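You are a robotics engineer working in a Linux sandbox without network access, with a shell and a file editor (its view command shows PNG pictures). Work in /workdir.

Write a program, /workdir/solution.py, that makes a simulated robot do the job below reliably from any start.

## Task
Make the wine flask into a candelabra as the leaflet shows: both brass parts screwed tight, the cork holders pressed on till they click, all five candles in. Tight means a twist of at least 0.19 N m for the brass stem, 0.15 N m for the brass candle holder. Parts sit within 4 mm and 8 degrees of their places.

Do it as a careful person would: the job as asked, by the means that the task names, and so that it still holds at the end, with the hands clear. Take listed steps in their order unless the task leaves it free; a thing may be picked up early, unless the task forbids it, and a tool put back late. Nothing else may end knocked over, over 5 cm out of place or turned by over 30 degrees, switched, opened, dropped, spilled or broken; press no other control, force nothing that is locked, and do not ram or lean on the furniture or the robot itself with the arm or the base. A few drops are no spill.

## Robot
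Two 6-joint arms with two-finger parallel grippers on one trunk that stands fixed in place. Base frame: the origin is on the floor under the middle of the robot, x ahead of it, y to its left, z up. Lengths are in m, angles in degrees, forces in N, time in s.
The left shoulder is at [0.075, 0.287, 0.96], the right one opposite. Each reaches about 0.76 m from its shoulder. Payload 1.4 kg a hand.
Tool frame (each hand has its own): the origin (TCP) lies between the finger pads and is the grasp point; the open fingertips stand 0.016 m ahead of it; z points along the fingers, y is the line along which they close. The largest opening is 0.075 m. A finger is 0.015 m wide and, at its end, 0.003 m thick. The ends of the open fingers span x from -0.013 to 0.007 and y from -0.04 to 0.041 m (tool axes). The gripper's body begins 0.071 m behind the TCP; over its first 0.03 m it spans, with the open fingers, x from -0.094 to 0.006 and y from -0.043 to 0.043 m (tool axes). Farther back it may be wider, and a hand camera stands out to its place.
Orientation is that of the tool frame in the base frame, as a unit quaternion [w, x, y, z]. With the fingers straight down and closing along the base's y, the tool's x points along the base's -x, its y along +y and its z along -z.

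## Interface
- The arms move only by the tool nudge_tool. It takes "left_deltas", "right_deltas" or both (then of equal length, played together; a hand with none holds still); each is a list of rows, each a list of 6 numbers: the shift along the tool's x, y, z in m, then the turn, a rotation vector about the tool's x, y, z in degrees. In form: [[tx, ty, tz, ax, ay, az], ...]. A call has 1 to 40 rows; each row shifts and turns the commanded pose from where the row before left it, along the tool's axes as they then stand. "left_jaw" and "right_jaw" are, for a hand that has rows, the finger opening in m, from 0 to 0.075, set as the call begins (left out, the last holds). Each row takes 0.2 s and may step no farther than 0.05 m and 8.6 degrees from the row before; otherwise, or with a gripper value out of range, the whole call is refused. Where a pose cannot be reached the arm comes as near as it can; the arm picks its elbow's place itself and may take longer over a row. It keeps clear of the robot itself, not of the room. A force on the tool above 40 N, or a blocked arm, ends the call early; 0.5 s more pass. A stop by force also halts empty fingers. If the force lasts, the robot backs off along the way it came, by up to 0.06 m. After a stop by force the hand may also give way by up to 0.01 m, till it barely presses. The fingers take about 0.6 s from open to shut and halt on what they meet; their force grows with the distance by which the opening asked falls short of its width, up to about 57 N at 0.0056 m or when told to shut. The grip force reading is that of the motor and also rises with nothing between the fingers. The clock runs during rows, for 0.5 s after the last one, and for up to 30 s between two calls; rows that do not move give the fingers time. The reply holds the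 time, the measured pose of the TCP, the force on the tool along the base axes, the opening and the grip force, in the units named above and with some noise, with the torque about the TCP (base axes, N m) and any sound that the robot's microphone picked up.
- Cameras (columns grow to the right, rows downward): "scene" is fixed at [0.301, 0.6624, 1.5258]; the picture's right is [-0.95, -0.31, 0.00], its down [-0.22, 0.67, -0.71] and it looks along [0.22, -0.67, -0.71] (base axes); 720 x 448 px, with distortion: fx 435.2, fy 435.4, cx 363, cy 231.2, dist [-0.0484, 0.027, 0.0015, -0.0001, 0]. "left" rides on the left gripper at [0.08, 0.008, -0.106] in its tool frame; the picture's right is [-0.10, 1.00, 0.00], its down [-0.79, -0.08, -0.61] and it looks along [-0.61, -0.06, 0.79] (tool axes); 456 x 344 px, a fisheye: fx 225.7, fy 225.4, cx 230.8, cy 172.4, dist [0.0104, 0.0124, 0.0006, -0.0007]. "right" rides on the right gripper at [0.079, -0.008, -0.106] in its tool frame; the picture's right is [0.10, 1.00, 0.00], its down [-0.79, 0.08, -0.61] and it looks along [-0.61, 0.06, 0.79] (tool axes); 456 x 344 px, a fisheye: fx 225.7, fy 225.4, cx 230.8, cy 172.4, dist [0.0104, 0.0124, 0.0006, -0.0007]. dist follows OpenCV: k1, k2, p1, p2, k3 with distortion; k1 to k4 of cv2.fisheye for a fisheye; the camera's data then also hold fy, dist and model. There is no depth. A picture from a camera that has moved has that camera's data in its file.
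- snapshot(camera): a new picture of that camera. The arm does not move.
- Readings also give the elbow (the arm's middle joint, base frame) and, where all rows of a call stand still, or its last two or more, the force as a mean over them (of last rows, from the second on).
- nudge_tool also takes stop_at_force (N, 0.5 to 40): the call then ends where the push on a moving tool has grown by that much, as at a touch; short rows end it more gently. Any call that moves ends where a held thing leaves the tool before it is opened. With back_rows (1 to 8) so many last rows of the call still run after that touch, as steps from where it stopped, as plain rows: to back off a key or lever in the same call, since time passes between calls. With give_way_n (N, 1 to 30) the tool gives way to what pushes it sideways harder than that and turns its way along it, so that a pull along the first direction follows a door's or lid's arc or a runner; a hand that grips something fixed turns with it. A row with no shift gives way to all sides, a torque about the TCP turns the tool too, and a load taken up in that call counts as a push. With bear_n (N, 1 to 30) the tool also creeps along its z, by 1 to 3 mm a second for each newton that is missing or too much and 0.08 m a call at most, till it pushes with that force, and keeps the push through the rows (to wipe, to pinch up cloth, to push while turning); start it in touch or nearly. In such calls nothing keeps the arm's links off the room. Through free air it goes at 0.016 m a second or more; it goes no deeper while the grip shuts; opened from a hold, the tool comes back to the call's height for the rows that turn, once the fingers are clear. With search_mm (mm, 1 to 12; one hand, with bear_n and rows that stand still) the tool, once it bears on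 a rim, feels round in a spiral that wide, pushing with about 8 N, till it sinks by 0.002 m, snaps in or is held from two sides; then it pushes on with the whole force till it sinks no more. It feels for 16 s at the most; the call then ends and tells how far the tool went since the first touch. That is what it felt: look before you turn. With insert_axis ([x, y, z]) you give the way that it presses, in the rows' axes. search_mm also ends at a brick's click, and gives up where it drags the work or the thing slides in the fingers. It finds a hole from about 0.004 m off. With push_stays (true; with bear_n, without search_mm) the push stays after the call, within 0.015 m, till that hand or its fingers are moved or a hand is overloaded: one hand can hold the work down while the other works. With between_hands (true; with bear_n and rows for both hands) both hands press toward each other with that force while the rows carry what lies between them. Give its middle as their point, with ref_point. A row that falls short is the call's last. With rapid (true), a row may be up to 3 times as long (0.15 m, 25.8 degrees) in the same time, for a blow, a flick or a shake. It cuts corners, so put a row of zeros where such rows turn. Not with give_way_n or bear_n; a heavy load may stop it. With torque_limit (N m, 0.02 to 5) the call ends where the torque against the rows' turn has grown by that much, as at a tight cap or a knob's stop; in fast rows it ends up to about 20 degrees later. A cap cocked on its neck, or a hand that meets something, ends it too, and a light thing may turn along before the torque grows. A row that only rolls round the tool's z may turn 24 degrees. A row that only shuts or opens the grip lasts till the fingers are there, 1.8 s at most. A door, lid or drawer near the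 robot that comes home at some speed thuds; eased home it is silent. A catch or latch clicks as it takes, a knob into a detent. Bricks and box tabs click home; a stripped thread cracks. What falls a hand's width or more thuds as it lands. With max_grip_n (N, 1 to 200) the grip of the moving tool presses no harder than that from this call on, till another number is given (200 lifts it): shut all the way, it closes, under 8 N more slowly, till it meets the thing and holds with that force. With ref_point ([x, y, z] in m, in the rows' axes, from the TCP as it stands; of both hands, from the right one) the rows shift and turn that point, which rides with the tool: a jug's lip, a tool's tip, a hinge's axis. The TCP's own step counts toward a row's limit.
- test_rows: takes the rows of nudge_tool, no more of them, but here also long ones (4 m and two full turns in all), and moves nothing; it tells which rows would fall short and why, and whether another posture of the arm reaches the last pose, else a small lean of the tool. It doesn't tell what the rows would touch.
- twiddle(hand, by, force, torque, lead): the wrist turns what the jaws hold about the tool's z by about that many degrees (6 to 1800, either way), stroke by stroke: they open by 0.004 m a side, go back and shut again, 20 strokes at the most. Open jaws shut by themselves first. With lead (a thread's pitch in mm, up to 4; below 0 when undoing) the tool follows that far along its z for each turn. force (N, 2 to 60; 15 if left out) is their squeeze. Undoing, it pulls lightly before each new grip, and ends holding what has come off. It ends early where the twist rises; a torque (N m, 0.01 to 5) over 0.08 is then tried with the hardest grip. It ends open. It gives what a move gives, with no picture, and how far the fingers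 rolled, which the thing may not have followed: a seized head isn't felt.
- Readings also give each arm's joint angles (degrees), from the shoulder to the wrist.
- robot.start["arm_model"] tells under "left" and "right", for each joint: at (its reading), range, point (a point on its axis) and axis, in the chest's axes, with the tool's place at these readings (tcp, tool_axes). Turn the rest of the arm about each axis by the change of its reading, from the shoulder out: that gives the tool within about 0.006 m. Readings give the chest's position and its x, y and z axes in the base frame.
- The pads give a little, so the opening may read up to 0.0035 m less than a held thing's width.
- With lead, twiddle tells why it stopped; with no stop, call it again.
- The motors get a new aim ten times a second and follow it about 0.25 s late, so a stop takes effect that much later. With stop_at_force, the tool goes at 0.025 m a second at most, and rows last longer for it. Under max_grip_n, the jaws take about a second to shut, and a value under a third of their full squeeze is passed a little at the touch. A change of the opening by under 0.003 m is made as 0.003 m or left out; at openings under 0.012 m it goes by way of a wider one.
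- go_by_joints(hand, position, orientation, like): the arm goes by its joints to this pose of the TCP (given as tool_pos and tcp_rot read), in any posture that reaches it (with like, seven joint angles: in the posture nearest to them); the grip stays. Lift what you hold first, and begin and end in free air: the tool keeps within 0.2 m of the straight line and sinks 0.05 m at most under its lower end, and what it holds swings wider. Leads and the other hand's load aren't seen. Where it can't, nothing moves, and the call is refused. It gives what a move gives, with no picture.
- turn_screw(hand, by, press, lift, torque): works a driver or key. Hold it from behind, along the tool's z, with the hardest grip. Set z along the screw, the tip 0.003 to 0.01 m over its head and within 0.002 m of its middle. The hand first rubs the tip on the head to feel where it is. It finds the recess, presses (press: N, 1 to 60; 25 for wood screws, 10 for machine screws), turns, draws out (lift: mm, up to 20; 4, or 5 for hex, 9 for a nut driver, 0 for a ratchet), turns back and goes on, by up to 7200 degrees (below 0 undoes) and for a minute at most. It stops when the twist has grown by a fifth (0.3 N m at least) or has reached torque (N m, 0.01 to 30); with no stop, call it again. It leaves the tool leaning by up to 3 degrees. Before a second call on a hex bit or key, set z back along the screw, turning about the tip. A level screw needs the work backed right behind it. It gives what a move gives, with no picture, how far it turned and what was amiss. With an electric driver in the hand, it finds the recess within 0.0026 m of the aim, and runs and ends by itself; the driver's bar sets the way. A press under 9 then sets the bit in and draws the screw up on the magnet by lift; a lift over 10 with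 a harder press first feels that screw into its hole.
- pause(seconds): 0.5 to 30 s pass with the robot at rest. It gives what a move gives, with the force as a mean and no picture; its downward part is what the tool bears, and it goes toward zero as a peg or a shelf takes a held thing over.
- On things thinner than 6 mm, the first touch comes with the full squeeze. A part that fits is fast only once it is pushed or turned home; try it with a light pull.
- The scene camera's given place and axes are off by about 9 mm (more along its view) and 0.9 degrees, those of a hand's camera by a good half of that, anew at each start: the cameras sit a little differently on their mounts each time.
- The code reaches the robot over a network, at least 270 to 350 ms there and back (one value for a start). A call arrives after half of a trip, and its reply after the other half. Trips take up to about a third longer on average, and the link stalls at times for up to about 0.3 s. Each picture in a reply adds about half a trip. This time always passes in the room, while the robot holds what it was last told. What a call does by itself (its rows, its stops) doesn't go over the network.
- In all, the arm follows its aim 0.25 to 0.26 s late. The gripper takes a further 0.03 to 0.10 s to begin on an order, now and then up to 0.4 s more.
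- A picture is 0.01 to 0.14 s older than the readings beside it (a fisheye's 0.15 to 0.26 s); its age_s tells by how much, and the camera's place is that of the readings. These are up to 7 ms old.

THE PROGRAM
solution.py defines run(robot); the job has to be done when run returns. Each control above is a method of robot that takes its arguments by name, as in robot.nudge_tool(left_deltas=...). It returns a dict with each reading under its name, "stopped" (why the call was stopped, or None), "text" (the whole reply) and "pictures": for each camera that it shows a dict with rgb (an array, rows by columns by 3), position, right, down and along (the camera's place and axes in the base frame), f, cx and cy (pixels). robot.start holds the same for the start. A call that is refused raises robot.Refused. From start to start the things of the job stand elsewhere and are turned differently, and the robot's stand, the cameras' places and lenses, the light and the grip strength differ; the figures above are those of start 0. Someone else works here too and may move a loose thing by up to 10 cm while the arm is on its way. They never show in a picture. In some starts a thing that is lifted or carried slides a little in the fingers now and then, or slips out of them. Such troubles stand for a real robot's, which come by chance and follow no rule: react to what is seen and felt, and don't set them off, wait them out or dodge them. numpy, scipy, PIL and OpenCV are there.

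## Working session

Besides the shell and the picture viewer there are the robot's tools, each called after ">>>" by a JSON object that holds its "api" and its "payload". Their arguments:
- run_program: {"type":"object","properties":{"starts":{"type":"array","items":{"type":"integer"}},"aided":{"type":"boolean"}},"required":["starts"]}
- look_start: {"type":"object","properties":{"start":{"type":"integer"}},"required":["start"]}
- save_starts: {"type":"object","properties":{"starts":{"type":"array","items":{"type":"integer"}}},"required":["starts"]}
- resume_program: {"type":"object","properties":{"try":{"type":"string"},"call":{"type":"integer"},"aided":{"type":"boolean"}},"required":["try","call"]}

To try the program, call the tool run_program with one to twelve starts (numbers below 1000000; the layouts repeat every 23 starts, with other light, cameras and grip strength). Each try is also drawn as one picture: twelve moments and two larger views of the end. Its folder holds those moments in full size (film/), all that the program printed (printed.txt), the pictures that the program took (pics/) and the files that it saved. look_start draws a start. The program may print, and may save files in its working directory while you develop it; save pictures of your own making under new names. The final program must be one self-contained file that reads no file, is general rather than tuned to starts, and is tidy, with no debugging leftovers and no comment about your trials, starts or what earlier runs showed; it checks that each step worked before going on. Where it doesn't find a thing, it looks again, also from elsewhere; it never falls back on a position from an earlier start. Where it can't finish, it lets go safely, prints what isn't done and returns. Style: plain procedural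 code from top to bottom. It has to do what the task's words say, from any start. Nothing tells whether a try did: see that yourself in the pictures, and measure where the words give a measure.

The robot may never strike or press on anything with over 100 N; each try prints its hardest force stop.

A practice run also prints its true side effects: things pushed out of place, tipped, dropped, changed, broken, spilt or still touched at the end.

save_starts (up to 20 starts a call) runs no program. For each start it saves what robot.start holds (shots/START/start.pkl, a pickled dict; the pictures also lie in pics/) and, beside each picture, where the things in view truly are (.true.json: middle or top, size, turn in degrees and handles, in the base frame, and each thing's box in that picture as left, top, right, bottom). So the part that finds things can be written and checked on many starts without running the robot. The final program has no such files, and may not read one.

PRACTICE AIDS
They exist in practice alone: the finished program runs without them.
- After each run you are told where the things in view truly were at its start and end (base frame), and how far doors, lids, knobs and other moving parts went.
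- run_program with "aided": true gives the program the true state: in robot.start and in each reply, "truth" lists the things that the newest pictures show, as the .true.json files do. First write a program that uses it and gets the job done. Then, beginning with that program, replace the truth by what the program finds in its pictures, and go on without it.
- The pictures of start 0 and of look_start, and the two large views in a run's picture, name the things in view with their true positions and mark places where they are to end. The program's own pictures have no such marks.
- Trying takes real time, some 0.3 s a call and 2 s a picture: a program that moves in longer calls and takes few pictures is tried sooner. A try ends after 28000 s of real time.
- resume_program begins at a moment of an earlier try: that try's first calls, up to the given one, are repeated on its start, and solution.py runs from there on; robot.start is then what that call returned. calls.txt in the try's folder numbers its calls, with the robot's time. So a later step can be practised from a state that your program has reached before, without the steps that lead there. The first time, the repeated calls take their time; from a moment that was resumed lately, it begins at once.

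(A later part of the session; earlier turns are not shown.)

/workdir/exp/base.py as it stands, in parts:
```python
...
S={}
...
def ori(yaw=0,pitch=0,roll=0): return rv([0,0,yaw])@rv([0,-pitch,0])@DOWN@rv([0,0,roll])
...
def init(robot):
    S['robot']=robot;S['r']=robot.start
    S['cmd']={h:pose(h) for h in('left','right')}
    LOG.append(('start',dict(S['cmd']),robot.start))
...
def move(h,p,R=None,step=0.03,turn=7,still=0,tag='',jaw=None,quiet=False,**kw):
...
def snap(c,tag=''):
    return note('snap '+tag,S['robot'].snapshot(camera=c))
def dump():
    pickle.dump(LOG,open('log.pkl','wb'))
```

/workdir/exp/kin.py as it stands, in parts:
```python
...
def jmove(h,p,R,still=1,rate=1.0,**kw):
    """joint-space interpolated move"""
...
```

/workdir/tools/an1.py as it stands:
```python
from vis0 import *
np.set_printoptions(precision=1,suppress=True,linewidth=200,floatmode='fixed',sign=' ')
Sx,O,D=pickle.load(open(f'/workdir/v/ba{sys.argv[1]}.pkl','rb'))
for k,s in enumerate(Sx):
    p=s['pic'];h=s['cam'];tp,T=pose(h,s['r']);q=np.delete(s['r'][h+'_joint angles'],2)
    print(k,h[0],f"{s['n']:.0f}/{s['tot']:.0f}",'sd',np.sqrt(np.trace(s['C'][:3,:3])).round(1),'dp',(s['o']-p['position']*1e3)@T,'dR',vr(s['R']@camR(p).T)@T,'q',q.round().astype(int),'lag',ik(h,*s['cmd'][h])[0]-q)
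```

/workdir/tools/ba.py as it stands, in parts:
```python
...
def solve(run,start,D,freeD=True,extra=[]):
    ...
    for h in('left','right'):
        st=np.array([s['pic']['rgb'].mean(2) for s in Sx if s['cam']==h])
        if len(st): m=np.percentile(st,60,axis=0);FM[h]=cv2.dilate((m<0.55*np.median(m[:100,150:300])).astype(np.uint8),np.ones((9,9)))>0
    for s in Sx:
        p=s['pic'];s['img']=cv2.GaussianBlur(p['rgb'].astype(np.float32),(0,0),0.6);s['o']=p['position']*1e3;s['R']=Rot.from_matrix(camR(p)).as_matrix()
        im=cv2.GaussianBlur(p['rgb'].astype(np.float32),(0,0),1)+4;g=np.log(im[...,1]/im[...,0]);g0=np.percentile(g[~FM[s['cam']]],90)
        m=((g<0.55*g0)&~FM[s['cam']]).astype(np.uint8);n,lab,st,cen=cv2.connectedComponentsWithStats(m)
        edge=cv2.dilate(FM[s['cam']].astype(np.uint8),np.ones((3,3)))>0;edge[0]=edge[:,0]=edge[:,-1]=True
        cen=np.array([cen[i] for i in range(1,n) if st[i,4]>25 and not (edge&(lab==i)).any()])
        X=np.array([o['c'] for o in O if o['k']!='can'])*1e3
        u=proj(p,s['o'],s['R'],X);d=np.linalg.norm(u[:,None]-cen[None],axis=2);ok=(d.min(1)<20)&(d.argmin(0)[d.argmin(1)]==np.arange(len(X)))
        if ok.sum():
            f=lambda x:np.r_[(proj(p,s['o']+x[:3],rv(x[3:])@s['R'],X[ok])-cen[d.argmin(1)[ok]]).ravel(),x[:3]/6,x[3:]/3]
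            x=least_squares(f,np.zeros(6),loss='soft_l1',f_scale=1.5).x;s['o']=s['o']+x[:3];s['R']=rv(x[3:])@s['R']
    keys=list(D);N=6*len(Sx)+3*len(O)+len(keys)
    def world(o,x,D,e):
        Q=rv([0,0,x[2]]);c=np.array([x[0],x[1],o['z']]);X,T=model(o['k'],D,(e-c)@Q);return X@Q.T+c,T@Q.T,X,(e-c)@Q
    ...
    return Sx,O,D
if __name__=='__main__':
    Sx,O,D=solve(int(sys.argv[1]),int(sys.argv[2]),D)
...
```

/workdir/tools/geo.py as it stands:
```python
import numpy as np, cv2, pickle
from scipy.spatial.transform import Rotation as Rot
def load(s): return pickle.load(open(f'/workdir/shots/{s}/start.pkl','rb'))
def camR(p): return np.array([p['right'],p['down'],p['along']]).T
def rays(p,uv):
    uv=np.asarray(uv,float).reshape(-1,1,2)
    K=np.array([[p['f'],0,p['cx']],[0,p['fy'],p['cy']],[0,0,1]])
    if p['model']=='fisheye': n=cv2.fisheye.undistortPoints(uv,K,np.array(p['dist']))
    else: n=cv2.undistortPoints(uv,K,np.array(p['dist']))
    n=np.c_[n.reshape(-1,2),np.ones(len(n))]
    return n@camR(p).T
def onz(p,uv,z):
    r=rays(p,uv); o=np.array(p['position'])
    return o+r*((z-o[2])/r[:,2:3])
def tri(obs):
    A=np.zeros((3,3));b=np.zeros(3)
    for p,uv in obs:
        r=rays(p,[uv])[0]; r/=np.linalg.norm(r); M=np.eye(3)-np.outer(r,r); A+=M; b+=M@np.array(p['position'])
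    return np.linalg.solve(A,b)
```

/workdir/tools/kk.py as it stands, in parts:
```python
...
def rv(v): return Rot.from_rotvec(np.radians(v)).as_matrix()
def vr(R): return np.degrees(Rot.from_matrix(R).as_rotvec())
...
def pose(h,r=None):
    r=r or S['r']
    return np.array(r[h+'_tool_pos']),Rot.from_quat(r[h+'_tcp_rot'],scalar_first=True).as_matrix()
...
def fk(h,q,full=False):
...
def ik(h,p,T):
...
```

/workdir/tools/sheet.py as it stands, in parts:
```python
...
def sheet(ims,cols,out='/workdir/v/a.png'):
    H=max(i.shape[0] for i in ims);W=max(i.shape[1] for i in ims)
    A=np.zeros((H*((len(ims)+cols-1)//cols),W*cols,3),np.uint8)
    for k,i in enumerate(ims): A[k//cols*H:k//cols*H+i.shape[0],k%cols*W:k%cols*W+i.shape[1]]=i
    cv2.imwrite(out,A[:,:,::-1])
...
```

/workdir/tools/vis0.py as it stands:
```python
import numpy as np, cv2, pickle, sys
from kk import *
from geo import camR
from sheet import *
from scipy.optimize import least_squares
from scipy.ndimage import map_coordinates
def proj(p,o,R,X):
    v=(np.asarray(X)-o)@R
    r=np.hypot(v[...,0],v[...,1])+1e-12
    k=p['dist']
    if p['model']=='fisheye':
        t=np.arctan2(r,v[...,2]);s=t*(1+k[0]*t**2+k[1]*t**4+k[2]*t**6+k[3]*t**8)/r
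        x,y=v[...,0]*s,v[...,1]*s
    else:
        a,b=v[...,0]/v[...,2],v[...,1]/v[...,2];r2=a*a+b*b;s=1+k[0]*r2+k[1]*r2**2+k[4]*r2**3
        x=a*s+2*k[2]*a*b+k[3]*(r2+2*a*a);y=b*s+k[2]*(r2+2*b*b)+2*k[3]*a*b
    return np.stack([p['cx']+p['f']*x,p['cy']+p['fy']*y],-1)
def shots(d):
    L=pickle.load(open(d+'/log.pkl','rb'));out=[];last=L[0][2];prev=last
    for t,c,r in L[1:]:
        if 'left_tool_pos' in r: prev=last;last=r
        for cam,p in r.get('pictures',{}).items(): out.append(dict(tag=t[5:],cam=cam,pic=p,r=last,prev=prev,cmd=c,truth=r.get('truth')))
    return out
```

View /workdir/v/a.png

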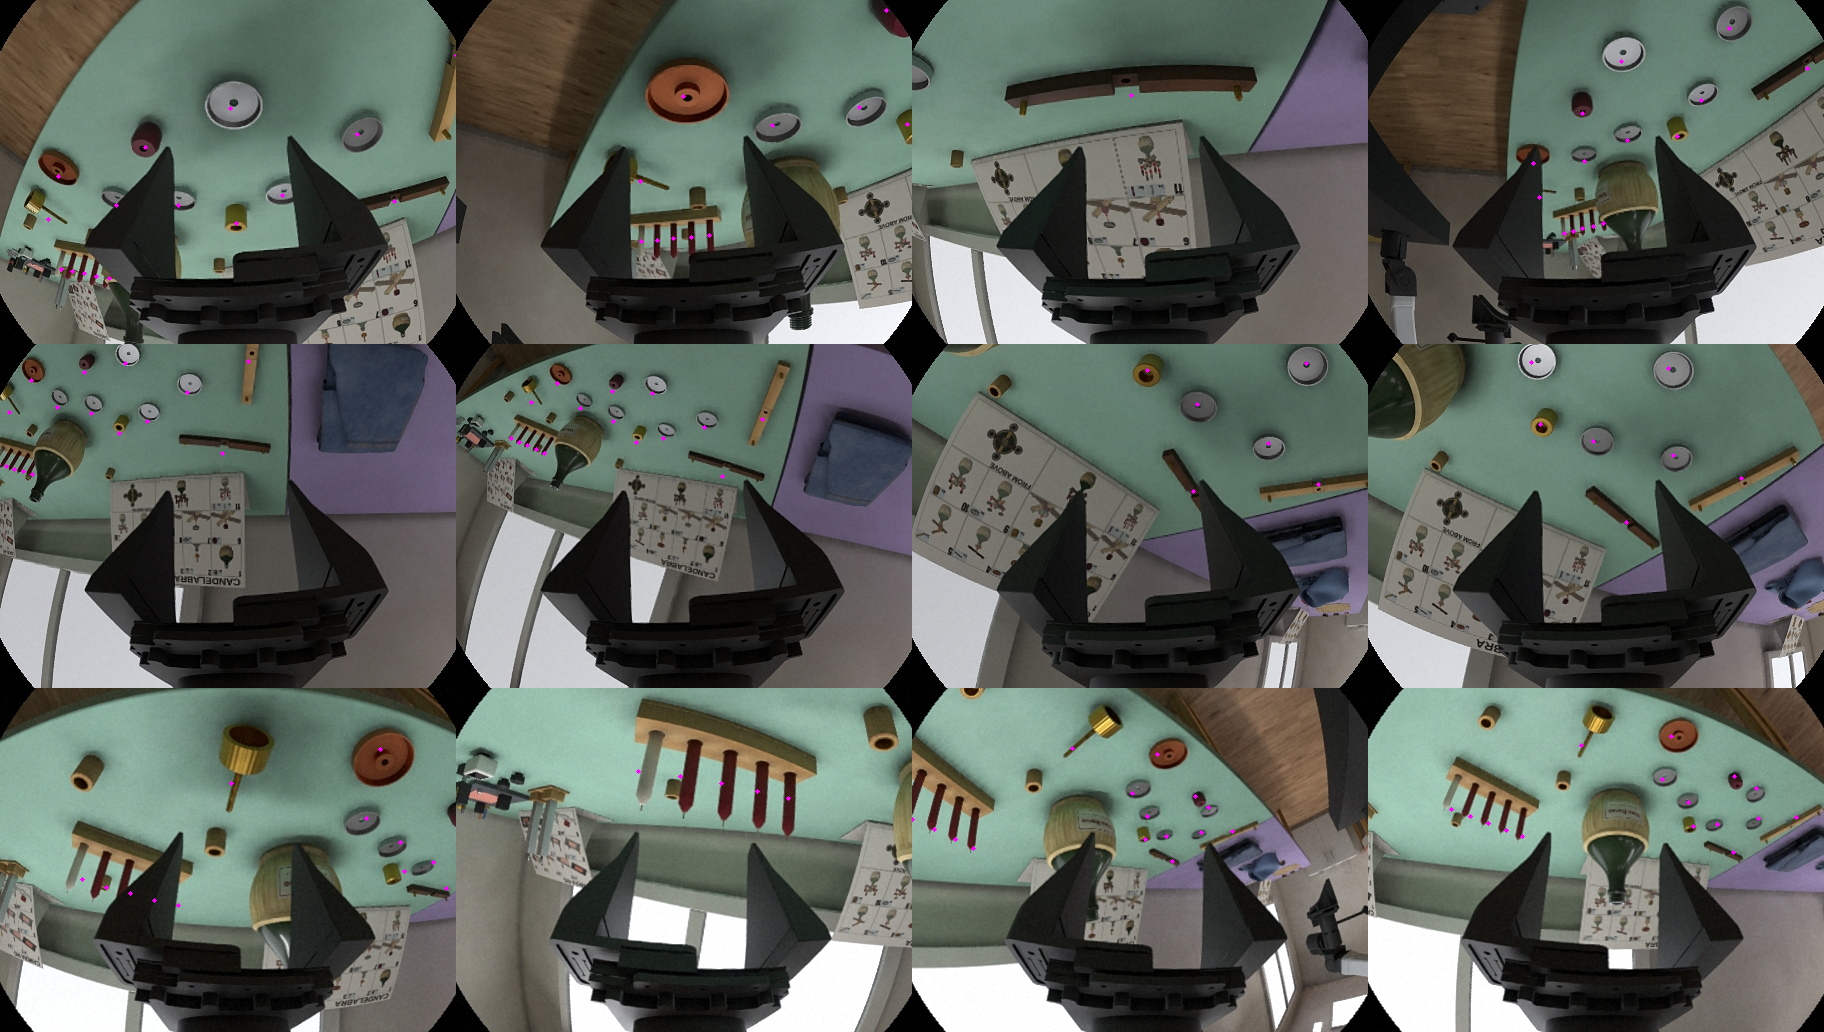

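```bash
cd /workdir/tools; sed -i 's/and not (edge&(lab==i)).any()\])/and not (edge\&(lab==i)).any()]+[[-99,-99]])/' ba.py; time python3 ba.py 5 0 && python3 an1.py 5
```

```text
0 30122 11016.0 0.632
1 29998 13546.0 0.546
2 29740 12830.0 0.413
3 29662 13636.0 0.395
4 29548 11081.0 0.293
5 30174 11827.0 0.283
6 29558 9895.0 0.224
7 30337 10213.0 0.222
8 29823 10235.0 0.218
9 29489 10219.0 0.216
{'dish_r': 22.01, 'dish_h': 9.03, 'dish_ri': 20.33, 'dish_f': 2.27, 'dish_hole': 3.42, 'pan_r': 29.0, 'pan_h': 10.42, 'pan_ri': 27.62, 'pan_f': 2.51, 'pan_hub': 8.98, 'pan_hh': 10.63, 'pan_hole': 3.29, 'bead_r': 13.02, 'bead_h': 24.0, 'bead_e': 10.42, 'bead_c': 6.2, 'bead_hole': 3.24, 'hold_r': 13.99, 'hold_h': 27.99, 'hold_b': 7.24, 'cork_r': 12.0, 'cork_h': 28.0, 'cork_b': 7.2, 'arm_l': 100.0, 'arm_w': 8.8, 'arm_h': 13.98, 'arm_n': 9.22, 'arm_hole': 3.46, 'peg_x': 86.0, 'peg_r': 2.97, 'peg_h': 26.4, 'can_r': 7.11, 'can_h': 72.15, 'can_t': 79.22}
[[-0.41 -0.67  0.87 -0.16 -0.14 -0.01 -0.21 -0.17 -0.31  0.13  0.06  0.1  -0.    0.93]
 [-0.32 -0.05  0.67  0.84 -0.26  0.05  0.45  0.04 -0.3  -0.05  0.15 -0.12 -0.36 -0.73]
 [ 0.    0.   -0.24  0.16  0.    0.    0.    0.    0.    0.    0.    0.    0.    0.  ]]
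0 l 314/809 sd 0.4 dp [-0.3 -0.4  1.3] dR [ 1.3 -1.4 -1.0] q [27 41 89 40 90 -3] lag [-0.2  0.6  0.6 -1.1 -0.1 -0.6]
1 l 210/698 sd 0.4 dp [-1.5  0.3 -0.9] dR [ 1.7 -0.6 -0.7] q [  38   31  108   11   93    6] lag [-0.1  1.1  0.5 -1.9  0.7  0.6]
2 l 197/431 sd 0.5 dp [-0.1 -1.1  2.1] dR [ 1.2 -1.0 -0.8] q [ 52  49  77  28  92   3] lag [-0.0  1.0  0.9 -1.4 -0.4 -0.9]
3 l 141/415 sd 0.5 dp [ 1.0  3.6 -0.4] dR [ 1.1 -1.6 -0.5] q [28 54 69 22 89 -1] lag [ 0.1  1.0  0.7 -1.7 -0.6 -0.7]
4 l 357/723 sd 0.5 dp [-0.1  3.7 -1.6] dR [ 0.9 -2.1 -1.1] q [ -3  33 102  25  86 -14] lag [-0.0  0.6  0.9 -1.2 -0.8 -0.8]
5 l 28/69 sd 1.4 dp [-6.6  3.7 -1.4] dR [ 0.9  2.0  0.3] q [   4   38   96   40  119   79] lag [ 0.4  1.2  0.6 -1.4  0.9  0.8]
6 l 30/91 sd 1.7 dp [-2.3 -8.5 -5.7] dR [-2.2 -1.5 -0.4] q [ 4 57 67 14 84 -7] lag [ 0.5  0.9  0.8 -1.6 -0.7 -0.8]
7 l 232/529 sd 0.7 dp [-0.7 -4.0 -1.7] dR [-1.3 -1.7 -0.9] q [ 27  34  86  34  70 -68] lag [ 0.2 -2.1  1.7  0.2 -0.9 -1.3]
8 l 367/862 sd 0.5 dp [-0.6 -2.3  0.6] dR [ 0.0 -2.1 -0.5] q [ 27  14 114  30  78 -35] lag [ 0.2 -1.6  0.8 -1.0  0.6  1.1]
9 l 168/504 sd 0.8 dp [10.1 -6.0 -1.2] dR [ 0.3 -1.5 -2.3] q [  25   41   64   61  106   68] lag [-0.4  1.2 -0.9  0.8  1.0  1.3]
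10 l 125/274 sd 4.9 dp [ 3.8  6.3 -2.9] dR [ 1.8 -2.4 -1.0] q [-4 18 70 69 82 -6] lag [-0.0 -1.7  1.6  0.6 -1.0 -1.5]
11 l 175/384 sd 2.3 dp [ 1.1  1.7 -4.5] dR [ 1.3 -2.2 -0.1] q [-10 -16 113  57  66  -6] lag [-0.3 -0.2  1.1 -1.4 -1.0  0.2]
12 l 410/979 sd 0.5 dp [ 0.1 -0.0 -0.5] dR [ 2.1 -0.3 -1.0] q [ 37  42  63  65  98  33] lag [-0.3  1.3 -0.6  0.3  0.9  0.9]
13 l 175/372 sd 1.6 dp [-1.2 -6.5 -2.9] dR [-2.4 -1.8 -0.6] q [ -9  -4 117  56  69 -95] lag [-0.7 -0.7  1.0 -1.2 -1.3 -2.0]
14 l 238/544 sd 0.6 dp [-4.9  3.4 -3.5] dR [ 1.2  1.1 -1.1] q [  29   55   41   65  111   74] lag [ 0.2  2.3 -2.3  1.3  1.1  1.7]
15 l 521/1147 sd 0.7 dp [ 0.9 -0.3 -0.8] dR [ 1.4 -1.4 -0.9] q [ 23  25  76  64  83  11] lag [-0.3 -1.6  1.4  0.1 -0.9 -1.3]
16 l 154/600 sd 0.8 dp [ 0.4  1.1  2.2] dR [ 1.7 -0.2 -1.1] q [  24   28   85   63  116   57] lag [ 0.1  1.0  1.3 -1.3  0.9  1.2]
17 l 119/363 sd 1.5 dp [  3.7  -1.1 -17.6] dR [-1.1 -0.6 -2.4] q [  17   56   41   66  107   19] lag [-0.1  1.9 -2.0  0.8 -0.8 -1.3]
18 l 312/724 sd 1.2 dp [ 0.2 -0.8 -3.3] dR [ 0.6 -1.7 -0.7] q [ 16  42  50  64  74 -14] lag [-0.2 -1.6  1.2 -0.3 -1.0 -1.1]
19 l 198/392 sd 2.6 dp [-4.2  2.6 -7.9] dR [ 2.1 -0.5 -0.5] q [ -5 -18 125  38  85  26] lag [-0.1 -0.4  1.0 -1.7  0.7  1.3]
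20 l 346/759 sd 0.6 dp [-2.4  3.5 -2.9] dR [ 1.9  0.6 -1.1] q [  25   50   47   72  100   61] lag [ 0.0  1.9 -2.8  1.8  0.8  1.2]
21 l 123/231 sd 3.9 dp [ 2.9 -3.4 -1.8] dR [-1.2 -2.6 -0.9] q [-10  13  76  77  71 -71] lag [-0.2 -1.2  1.4  0.5 -1.0 -1.4]
22 l 325/885 sd 0.7 dp [-0.5 -2.6 -6.4] dR [ 0.4 -1.4 -0.4] q [  18   18  109   18   74    5] lag [ 0.3  0.9  1.3 -2.3  0.9  1.7]
23 l 294/641 sd 1.9 dp [ 3.7 -1.7 -0.6] dR [ 0.9 -2.5 -0.9] q [ 32  37  47  72  84 -15] lag [ 0.4  1.7 -1.6  1.6  0.7 -0.7]
24 l 346/736 sd 0.6 dp [-0.2  3.9 -1.3] dR [ 1.9 -1.0 -1.0] q [  7  36  76  55  96  13] lag [ 0.2 -1.2  0.7 -1.4  0.7  1.2]
25 l 225/523 sd 1.7 dp [-1.3  7.7 -2.5] dR [ 2.3 -1.0 -1.1] q [ 13  38  48  76  96  31] lag [ 0.3  1.1 -1.1  1.4 -0.5  1.2]
26 l 195/450 sd 2.0 dp [-0.7 -5.1 -3.2] dR [-0.4 -2.4 -0.3] q [  8 -13 116  44  70 -41] lag [-0.5 -0.8  1.2 -1.3 -1.1 -1.6]
27 l 183/644 sd 1.4 dp [-14.5   6.9   6.9] dR [ 3.3  0.1  0.7] q [  0  27  74  68  89  22] lag [-0.5  1.2 -1.1  0.8  0.4  1.1]
28 l 290/621 sd 1.4 dp [ 3.9  1.7 -3.2] dR [ 0.6 -2.3 -1.4] q [  1  29  64  66  84 -20] lag [ 0.3  1.4 -0.8 -1.3 -1.0 -1.4]
29 l 352/802 sd 0.7 dp [ 0.8 -1.5 -1.3] dR [ 0.1 -2.2 -0.8] q [ -1  27  87  57  72 -33] lag [-0.3 -1.6  1.3 -1.7 -1.1 -1.0]
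30 l 500/1125 sd 0.7 dp [ 0.2 -1.5 -1.6] dR [ 1.1 -2.0 -0.5] q [ 20   8 100  48  89 -15] lag [ 0.2 -1.2  1.0 -1.1  1.1  1.3]
31 r 199/543 sd 0.8 dp [  3.6 -10.4  -2.2] dR [-0.5 -2.6 -4.7] q [  13   18  120   23   98   23] lag [-0.1  1.1  0.6 -1.2  0.7  0.5]
32 r 76/298 sd 2.0 dp [ -9.3 -21.9 -11.6] dR [-2.0  1.4 -3.3] q [  7  21 116  35  67 -69] lag [-0.4  0.9  1.0 -1.5 -0.9 -0.5]
33 r 166/442 sd 1.1 dp [  2.0 -10.5  -1.9] dR [ 0.1 -2.1 -5.0] q [   4   29  108   18   91    3] lag [-0.3  1.2  0.2 -1.2  0.9  0.4]
34 r 11/25 sd 6.6 dp [ -8.9 -10.1   2.7] dR [-3.5  2.6 -0.1] q [ -6  18 124  -7 106  15] lag [-0.3 -1.7  1.2 -1.8  1.1  0.6]
35 r 110/283 sd 1.8 dp [ -3.2 -10.6  -5.6] dR [ 0.9 -1.7 -4.2] q [ 16   6 121  -1  91   1] lag [ 0.3 -1.5 -1.0  1.4 -0.7 -0.8]
36 r 91/194 sd 5.1 dp [ -2.5  -7.1 -19.9] dR [ 2.0 -2.6 -5.5] q [ 15  25  78  36  91   0] lag [-0.5  0.9 -0.9  1.2 -0.7 -0.6]
37 r 73/274 sd 3.3 dp [-17.6  -8.9  -9.5] dR [ 2.2  2.5 -3.7] q [  1  20  95  30  56 -36] lag [-0.2 -1.6  0.6 -1.0 -1.5 -1.3]
38 r 136/512 sd 0.8 dp [ -2.5 -13.6  -7.5] dR [-0.0 -0.6 -2.9] q [ 15   0 151 -29  89   0] lag [ 0.5 -0.9  0.8 -2.1  1.4  0.9]
39 r 182/454 sd 1.7 dp [10.1 -9.5 -7.7] dR [-1.2 -3.0 -4.5] q [  24    3  107   56  106   58] lag [ 0.3  0.8 -1.0  1.2  0.9  1.0]
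40 r 186/483 sd 1.3 dp [ 1.7 -8.0 -4.3] dR [ 2.6 -1.6 -6.9] q [ -1   1 116  49  59 -25] lag [-0.2 -1.3  1.0 -1.1 -1.3 -0.9]
41 r 104/256 sd 6.3 dp [ -4.0 -22.7 -14.0] dR [ 0.8 -1.4 -5.3] q [ 16 -13 110  53  77 -37] lag [ 0.8 -0.7 -1.2  1.0  1.3 -0.5]
42 r 114/295 sd 3.2 dp [ 0.8 -4.8 -5.9] dR [ 3.1 -1.3 -5.4] q [  3 -14 128  38  71 -45] lag [-0.4 -0.7  0.8 -1.7 -0.9 -0.8]
43 r 239/575 sd 1.6 dp [ 8.6 -7.0 -9.2] dR [-0.7 -2.9 -3.8] q [ 38  -2 106  63 121  48] lag [ 0.6  0.9 -1.4  1.2  1.5  1.3]
44 r 181/513 sd 1.4 dp [  5.7 -10.2  -3.4] dR [ 0.6 -3.3 -5.1] q [ 13  -9 118  46  90  12] lag [-0.2 -1.2  1.0 -1.2 -1.1 -1.2]
45 r 180/433 sd 2.2 dp [ 5.8 -3.3 -7.1] dR [ 0.4 -3.4 -4.7] q [ 36  -1 102  55 105  19] lag [-0.0  1.1 -1.5  1.2  1.5  0.6]
46 r 146/383 sd 2.0 dp [ 7.3 -8.7 -3.6] dR [ 1.3 -3.6 -5.2] q [ 10  -4 106  51  85  -3] lag [ 0.2 -1.2  1.1 -1.0 -0.8 -0.6]
47 r 155/463 sd 1.4 dp [ 0.9 -8.2 -4.1] dR [ 1.9 -2.6 -5.2] q [ 23  -9 124  40  85 -15] lag [ 0.7 -1.0  1.3 -1.6  0.2 -0.8]
48 r 220/499 sd 1.6 dp [ 12.7 -11.2 -10.1] dR [-2.3 -1.8 -3.9] q [  53    6   97   65  123   89] lag [ 0.7  0.8 -1.1  1.0  1.5  0.9]
real	0m7.938s
user	0m9.070s
sys	0m0.143s
```

```bash
cd /workdir/tools; cat > an2.py <<'E'
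from vis0 import *
np.set_printoptions(precision=2,suppress=True,linewidth=200,floatmode='fixed',sign=' ')
Sx,O,D=pickle.load(open(f'/workdir/v/ba{sys.argv[1]}.pkl','rb'))
def grav(h,q):
    def U(q):
        p,T,P=fk(h,q,True)
        return 9.8*(1.2*(P[0][2]+P[1][2])/2+0.85*(P[1][2]+P[2][2])/2+0.46*(P[3][2]*.8+.2*P[2][2])+0.35*(P[3]+T[:,2]*.035)[2]+0.55*(P[3]+T[:,2]*.085+T[:,0]*0.015)[2])
    return np.array([-(U(q+e*.01)-U(q-e*.01))/np.radians(.02) for e in np.eye(6)])
for h in('left','right'):
    A=[s for s in Sx if s['cam']==h];rel=[]
    if not A: continue
    for s in A:
        p=s['pic'];tp,T=pose(h,s['r']);q=np.delete(s['r'][h+'_joint angles'],2)
        rel.append(np.r_[(p['position']-tp)@T*1e3,vr(T.T@camR(p)),(fk(h,q)[0]-tp)*1e3])
    rel=np.array(rel);print(h,rel.mean(0),'\n sd',rel.std(0));m=rel.mean(0)
    A=[s for s in A if s['n']/max(s['tot'],1)>0.33 and s['n']>100]
    for s in A:
        p=s['pic'];T=Rot.from_matrix(camR(p)).as_matrix()@rv(m[3:6]).T;s['q']=ik(h,p['position']-T@m[:3]*1e-3,T)[0];s['g']=grav(h,s['q']);s['lag']=ik(h,*s['cmd'][h])[0]-s['q']
        s['W']=np.linalg.cholesky(np.linalg.inv(s['C']*2+np.diag([.2,.2,.2,.03,.03,.03])**2)).T
    def err(x,s):
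        p,T=fk(h,s['q']+x[:6]+x[12:18]*s['g']+x[18:24]*np.tanh(s['lag']*3)+x[24:30]*(s['q']-[0,20,90,40,90,0])/100)
        return np.r_[p*1e3+T@(m[:3]+x[6:9])+x[30:33]-s['o'],vr(T@rv(x[9:12])@rv(m[3:6])@s['R'].T)]
    for name,pr in(('off',[0,0,0,0]),('grav',[1,0,0,0]),('grav+bl',[1,1,0,0]),('grav+scale',[1,0,1,0]),('all',[1,1,1,1])):
        sd=np.r_[[3]*6,[5]*3,[.6]*3,[1*pr[0]]*6,[.5*pr[1]]*6,[2*pr[2]]*6,[5*pr[3]]*3]+1e-5
        r=least_squares(lambda x:np.r_[np.concatenate([s['W']@err(x*sd,s) for s in A]),x],np.zeros(33),loss='soft_l1');x=r.x*sd
        print(name,len(A),'cost',round(r.cost,1),'off',x[:6],'mount',x[6:12],'\n   g',x[12:18],'bl',x[18:24],'sc',x[24:30],'base',x[30:],'\n   med',np.median(np.abs([err(x,s) for s in A]),0))
E
python3 an2.py 5
```

```text
left [  79.13    7.84 -106.73  -28.54  -31.48   91.71    0.04   -0.03    0.02] 
 sd [ 0.47  0.72  0.43  0.21  0.24  0.26  0.29  0.20  0.32]
off 25 cost 446.2 off [-0.50  0.14  0.53 -1.44 -1.82  0.33] mount [ 0.02  0.35 -5.80 -0.27 -0.68 -0.02] 
   g [ 0.00  0.00 -0.00 -0.00  0.00  0.00] bl [-0.00  0.00 -0.00  0.00 -0.00 -0.00] sc [ 0.00  0.00 -0.00  0.00 -0.00 -0.00] base [-0.00  0.00  0.00] 
   med [ 2.86  2.38  1.49  0.41  0.23  0.25]
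grav 25 cost 362.1 off [-0.44 -2.41  0.82 -1.55 -1.71  0.44] mount [-1.39  1.27 -1.44 -0.08 -0.37 -0.06] 
   g [-0.00  0.15  0.14  0.13  1.45  1.91] bl [-0.00 -0.00  0.00 -0.00 -0.00 -0.00] sc [ 0.00 -0.00  0.00 -0.00 -0.00 -0.00] base [-0.00  0.00  0.00] 
   med [ 1.66  2.21  1.10  0.24  0.20  0.22]
grav+bl 25 cost 303.9 off [-0.47 -2.81  0.97 -1.64 -1.74  0.44] mount [-2.04  1.45 -0.81 -0.10 -0.40 -0.06] 
   g [-0.00  0.18  0.15  0.31  0.99  0.73] bl [-0.23 -0.02  0.00 -0.05 -0.24 -0.20] sc [ 0.00  0.00  0.00  0.00 -0.00 -0.00] base [-0.00  0.00 -0.00] 
   med [ 1.76  1.80  1.28  0.15  0.26  0.14]
grav+scale 25 cost 306.9 off [-0.78 -1.97 -0.85 -1.01 -1.82  0.33] mount [-1.12  0.77  1.57 -0.17 -0.38 -0.04] 
   g [ 0.00  0.03  0.45  0.20 -0.04  0.76] bl [-0.00 -0.00  0.00 -0.00 -0.00 -0.00] sc [ 0.92  2.82  1.02  0.47 -0.89 -0.15] base [-0.00  0.00  0.00] 
   med [ 1.24  1.60  1.53  0.27  0.27  0.15]
all 25 cost 216.8 off [-0.70 -1.05 -0.86 -0.49 -1.92  0.29] mount [-2.49  0.34 -0.60 -0.25 -0.22 -0.03] 
   g [-0.00  0.06  0.09  0.22 -0.03  0.15] bl [-0.18 -0.06 -0.02 -0.03 -0.16 -0.16] sc [ 0.07  1.45  0.80 -0.12 -0.10 -0.19] base [-5.49  1.55 -3.50] 
   med [ 0.78  1.13  1.06  0.20  0.16  0.14]
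right [  80.47   -9.24 -105.29  -30.63  -27.82   80.96    0.04    0.09   -0.02] 
 sd [ 0.61  0.53  0.62  0.32  0.30  0.21  0.18  0.24  0.26]
off 13 cost 150.9 off [ 0.83 -0.33  0.77 -2.64  0.83 -4.42] mount [  6.89  -3.54 -10.27   0.24  -0.73  -0.02] 
   g [ 0.00  0.00 -0.00  0.00 -0.00  0.00] bl [-0.00  0.00  0.00 -0.00 -0.00  0.00] sc [ 0.00  0.00  0.00 -0.00  0.00  0.00] base [-0.00  0.00 -0.00] 
   med [ 3.31  1.92  1.57  0.38  0.42  0.20]
grav 13 cost 134.3 off [ 0.87 -1.31  1.82 -1.72  0.88 -4.35] mount [ 7.95 -2.77 -4.15  0.30 -0.84 -0.03] 
   g [-0.00  0.06 -0.34  0.58  1.79  3.28] bl [-0.00 -0.00  0.00 -0.00 -0.00  0.00] sc [ 0.00  0.00  0.00 -0.00  0.00  0.00] base [-0.00  0.00  0.00] 
   med [ 2.41  2.03  1.70  0.45  0.33  0.21]
grav+bl 13 cost 113.9 off [ 0.92 -0.66 -0.77 -1.36  0.97 -4.30] mount [ 8.84 -4.36 -5.02  0.03 -1.04 -0.00] 
   g [-0.00  0.06  0.08  0.40  0.81  1.21] bl [-0.10  0.17  0.14  0.03 -0.19  0.10] sc [ 0.00  0.00  0.00 -0.00 -0.00 -0.00] base [-0.00  0.00 -0.00] 
   med [ 3.39  2.40  1.19  0.34  0.41  0.19]
grav+scale 13 cost 118.4 off [ 0.53 -2.27  0.73 -1.99  0.67 -4.44] mount [ 5.70 -0.92 -4.45  0.61 -0.68 -0.08] 
   g [-0.00  0.15 -0.02  0.31  0.74  3.21] bl [-0.00  0.00  0.00 -0.00 -0.00  0.00] sc [ 1.22  0.51  1.67  0.67 -0.29  0.18] base [-0.00  0.00  0.00] 
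   med [ 2.41  2.42  1.39  0.42  0.23  0.30]
all 13 cost 81.0 off [ 0.44 -1.07 -1.99 -1.47  1.07 -4.63] mount [ 5.11 -4.05 -5.68  0.00 -0.63 -0.01] 
   g [ 0.00  0.13  0.20  0.13 -0.51  0.86] bl [-0.24  0.15  0.09  0.04 -0.18  0.06] sc [ 0.14 -0.79  0.99 -0.00 -0.56 -0.55] base [-7.16  2.50 -4.17] 
   med [ 2.31  2.23  1.33  0.40  0.33  0.16]
```

View /workdir/v/a.png

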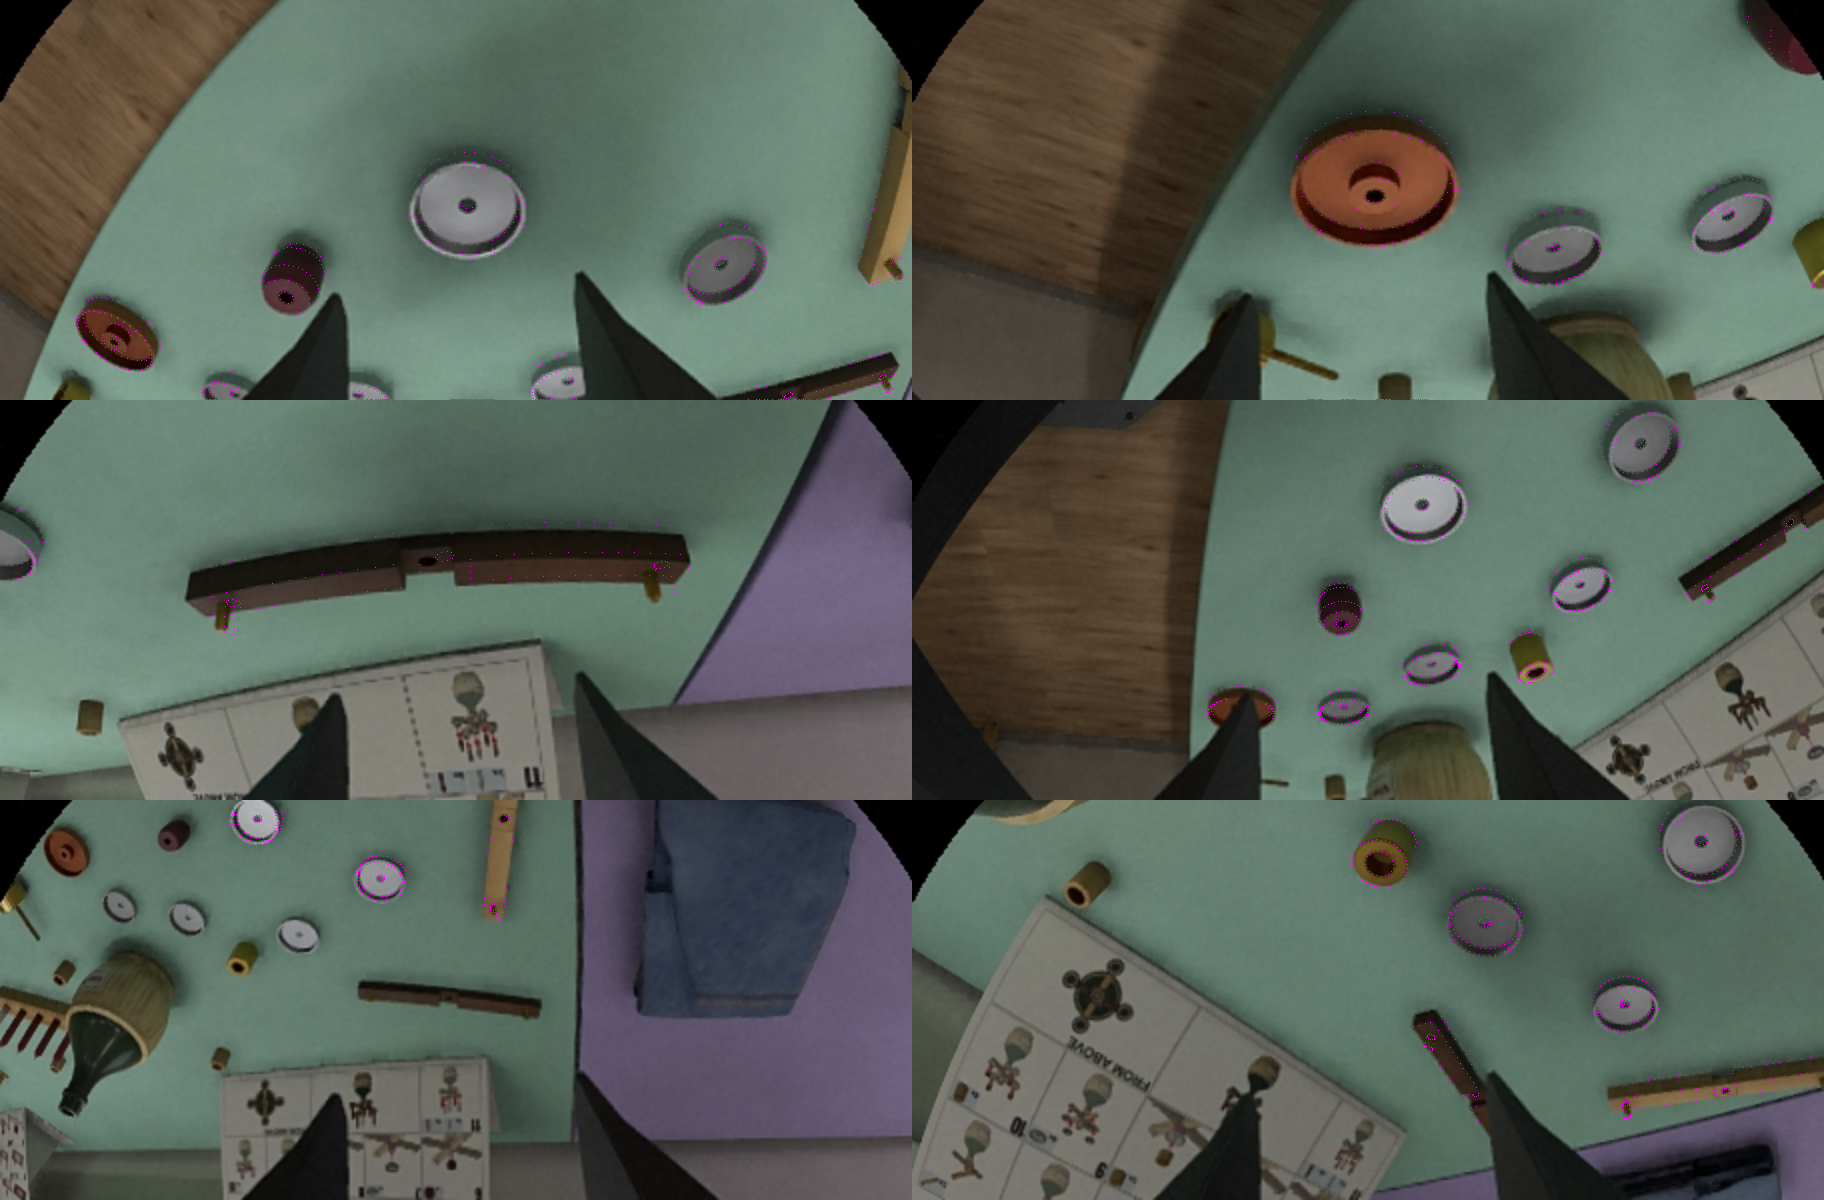

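```bash
cd /workdir/tools; cat > ortho.py <<'E'
from vis0 import *
def plane(s,c,ex,ez,xr,zr,sc=4,grid=10):
    xs=np.arange(xr[0],xr[1],1/sc);zs=np.arange(zr[1],zr[0],-1/sc)
    X=c+xs[None,:,None]*ex+zs[:,None,None]*ez
    u=proj(s['pic'],s['o'],s['R'],X).astype(np.float32)
    im=cv2.remap(s['pic']['rgb'],u[...,0],u[...,1],cv2.INTER_CUBIC);im=(255*(im/255.)**0.7).astype(np.uint8)
    for z in range(-400,400,grid):
        for x in range(-400,400,grid):
            cv2.circle(im,(int((x-xr[0])*sc),int((zr[1]-z)*sc)),1,(255,0,255) if x else (255,255,0),-1)
        cv2.putText(im,str(z),(0,int((zr[1]-z)*sc)+4),0,0.4,(255,0,0),1)
        cv2.putText(im,str(z),(int((z-xr[0])*sc)-10,10),0,0.35,(255,0,0),1)
    return im
def facing(s,c):
    d=c-s['o'];e=np.array([d[1],-d[0],0]);return e/np.linalg.norm(e)
if __name__=='__main__':
    Sx,O,D=pickle.load(open('/workdir/v/ba5.pkl','rb'))
    c=np.array([float(sys.argv[1]),float(sys.argv[2]),740])
    for k in (38,35,8): print(Sx[k]['o'],facing(Sx[k],c))
    sheet([plane(Sx[k],c,facing(Sx[k],c),np.array([0,0,1.]),(-75,75),(-15,225)) for k in (38,35,8)],3)
E
python3 ortho.py 570 -170
```

```text
[ 293.5373 -259.8081  867.4945] [ 0.309  -0.9511  0.    ]
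[ 362.7128 -234.9683  948.6072] [ 0.2991 -0.9542  0.    ]
[339.1512 224.7972 941.3309] [-0.8633 -0.5048  0.    ]
```

View /workdir/v/a.png

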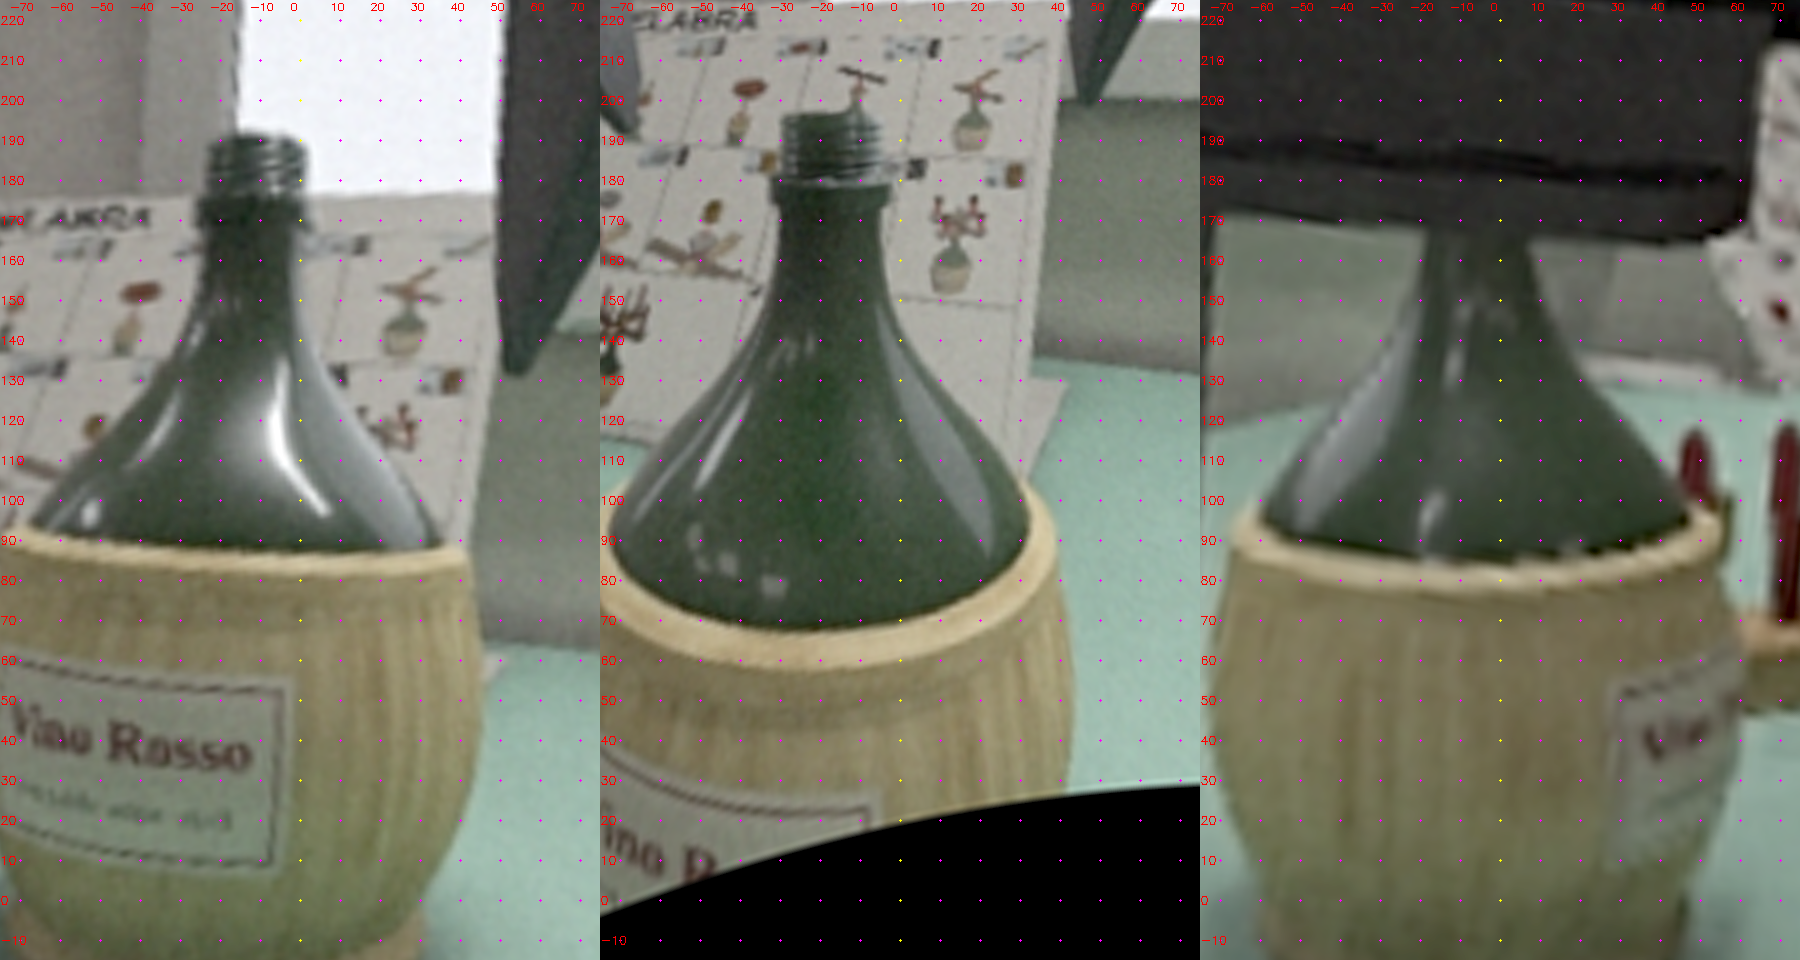

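```bash
cd /workdir; cat > exp/e3.py <<'E'
def run(robot):
    init(robot)
    try:
        jmove('left',[0.42,0.1,0.95],ori(-55,45))
        h='right';R=ori(16,40);c=np.array([0.571,-0.149,0.902]);a=np.array([np.cos(0.28),np.sin(0.28),0])
        jmove(h,c-0.12*a+[0,0,0.04],R);move(h,c-0.04*a,still=2);snap(h);move(h,c+0.008*a,step=0.01,still=2);snap(h);snap('left')
        move(h,S['cmd'][h][0],jaw=0.0,still=3);snap(h)
        c=S['cmd'][h][0]
        for z in (10,20,30,40,50,60,70,60,50,40): move(h,c+[0,0,z*1e-3],step=0.005,still=2,tag=str(z));print(S['r'].get('right_mean force'))
        snap('left');snap(h)
        c=c+[-0.07,-0.02,0]
        for z in (40,30,20,10,0,-5): move(h,c+[0,0,z*1e-3],step=0.005,still=2,tag=str(z))
        move(h,S['cmd'][h][0],jaw=0.075,still=3)
        move(h,c-0.08*a+[0,0,0.02]);snap(h);snap('left')
    finally: dump()
E
cat exp/base.py exp/kin.py exp/e3.py > solution.py
```

```text
(no output)
```

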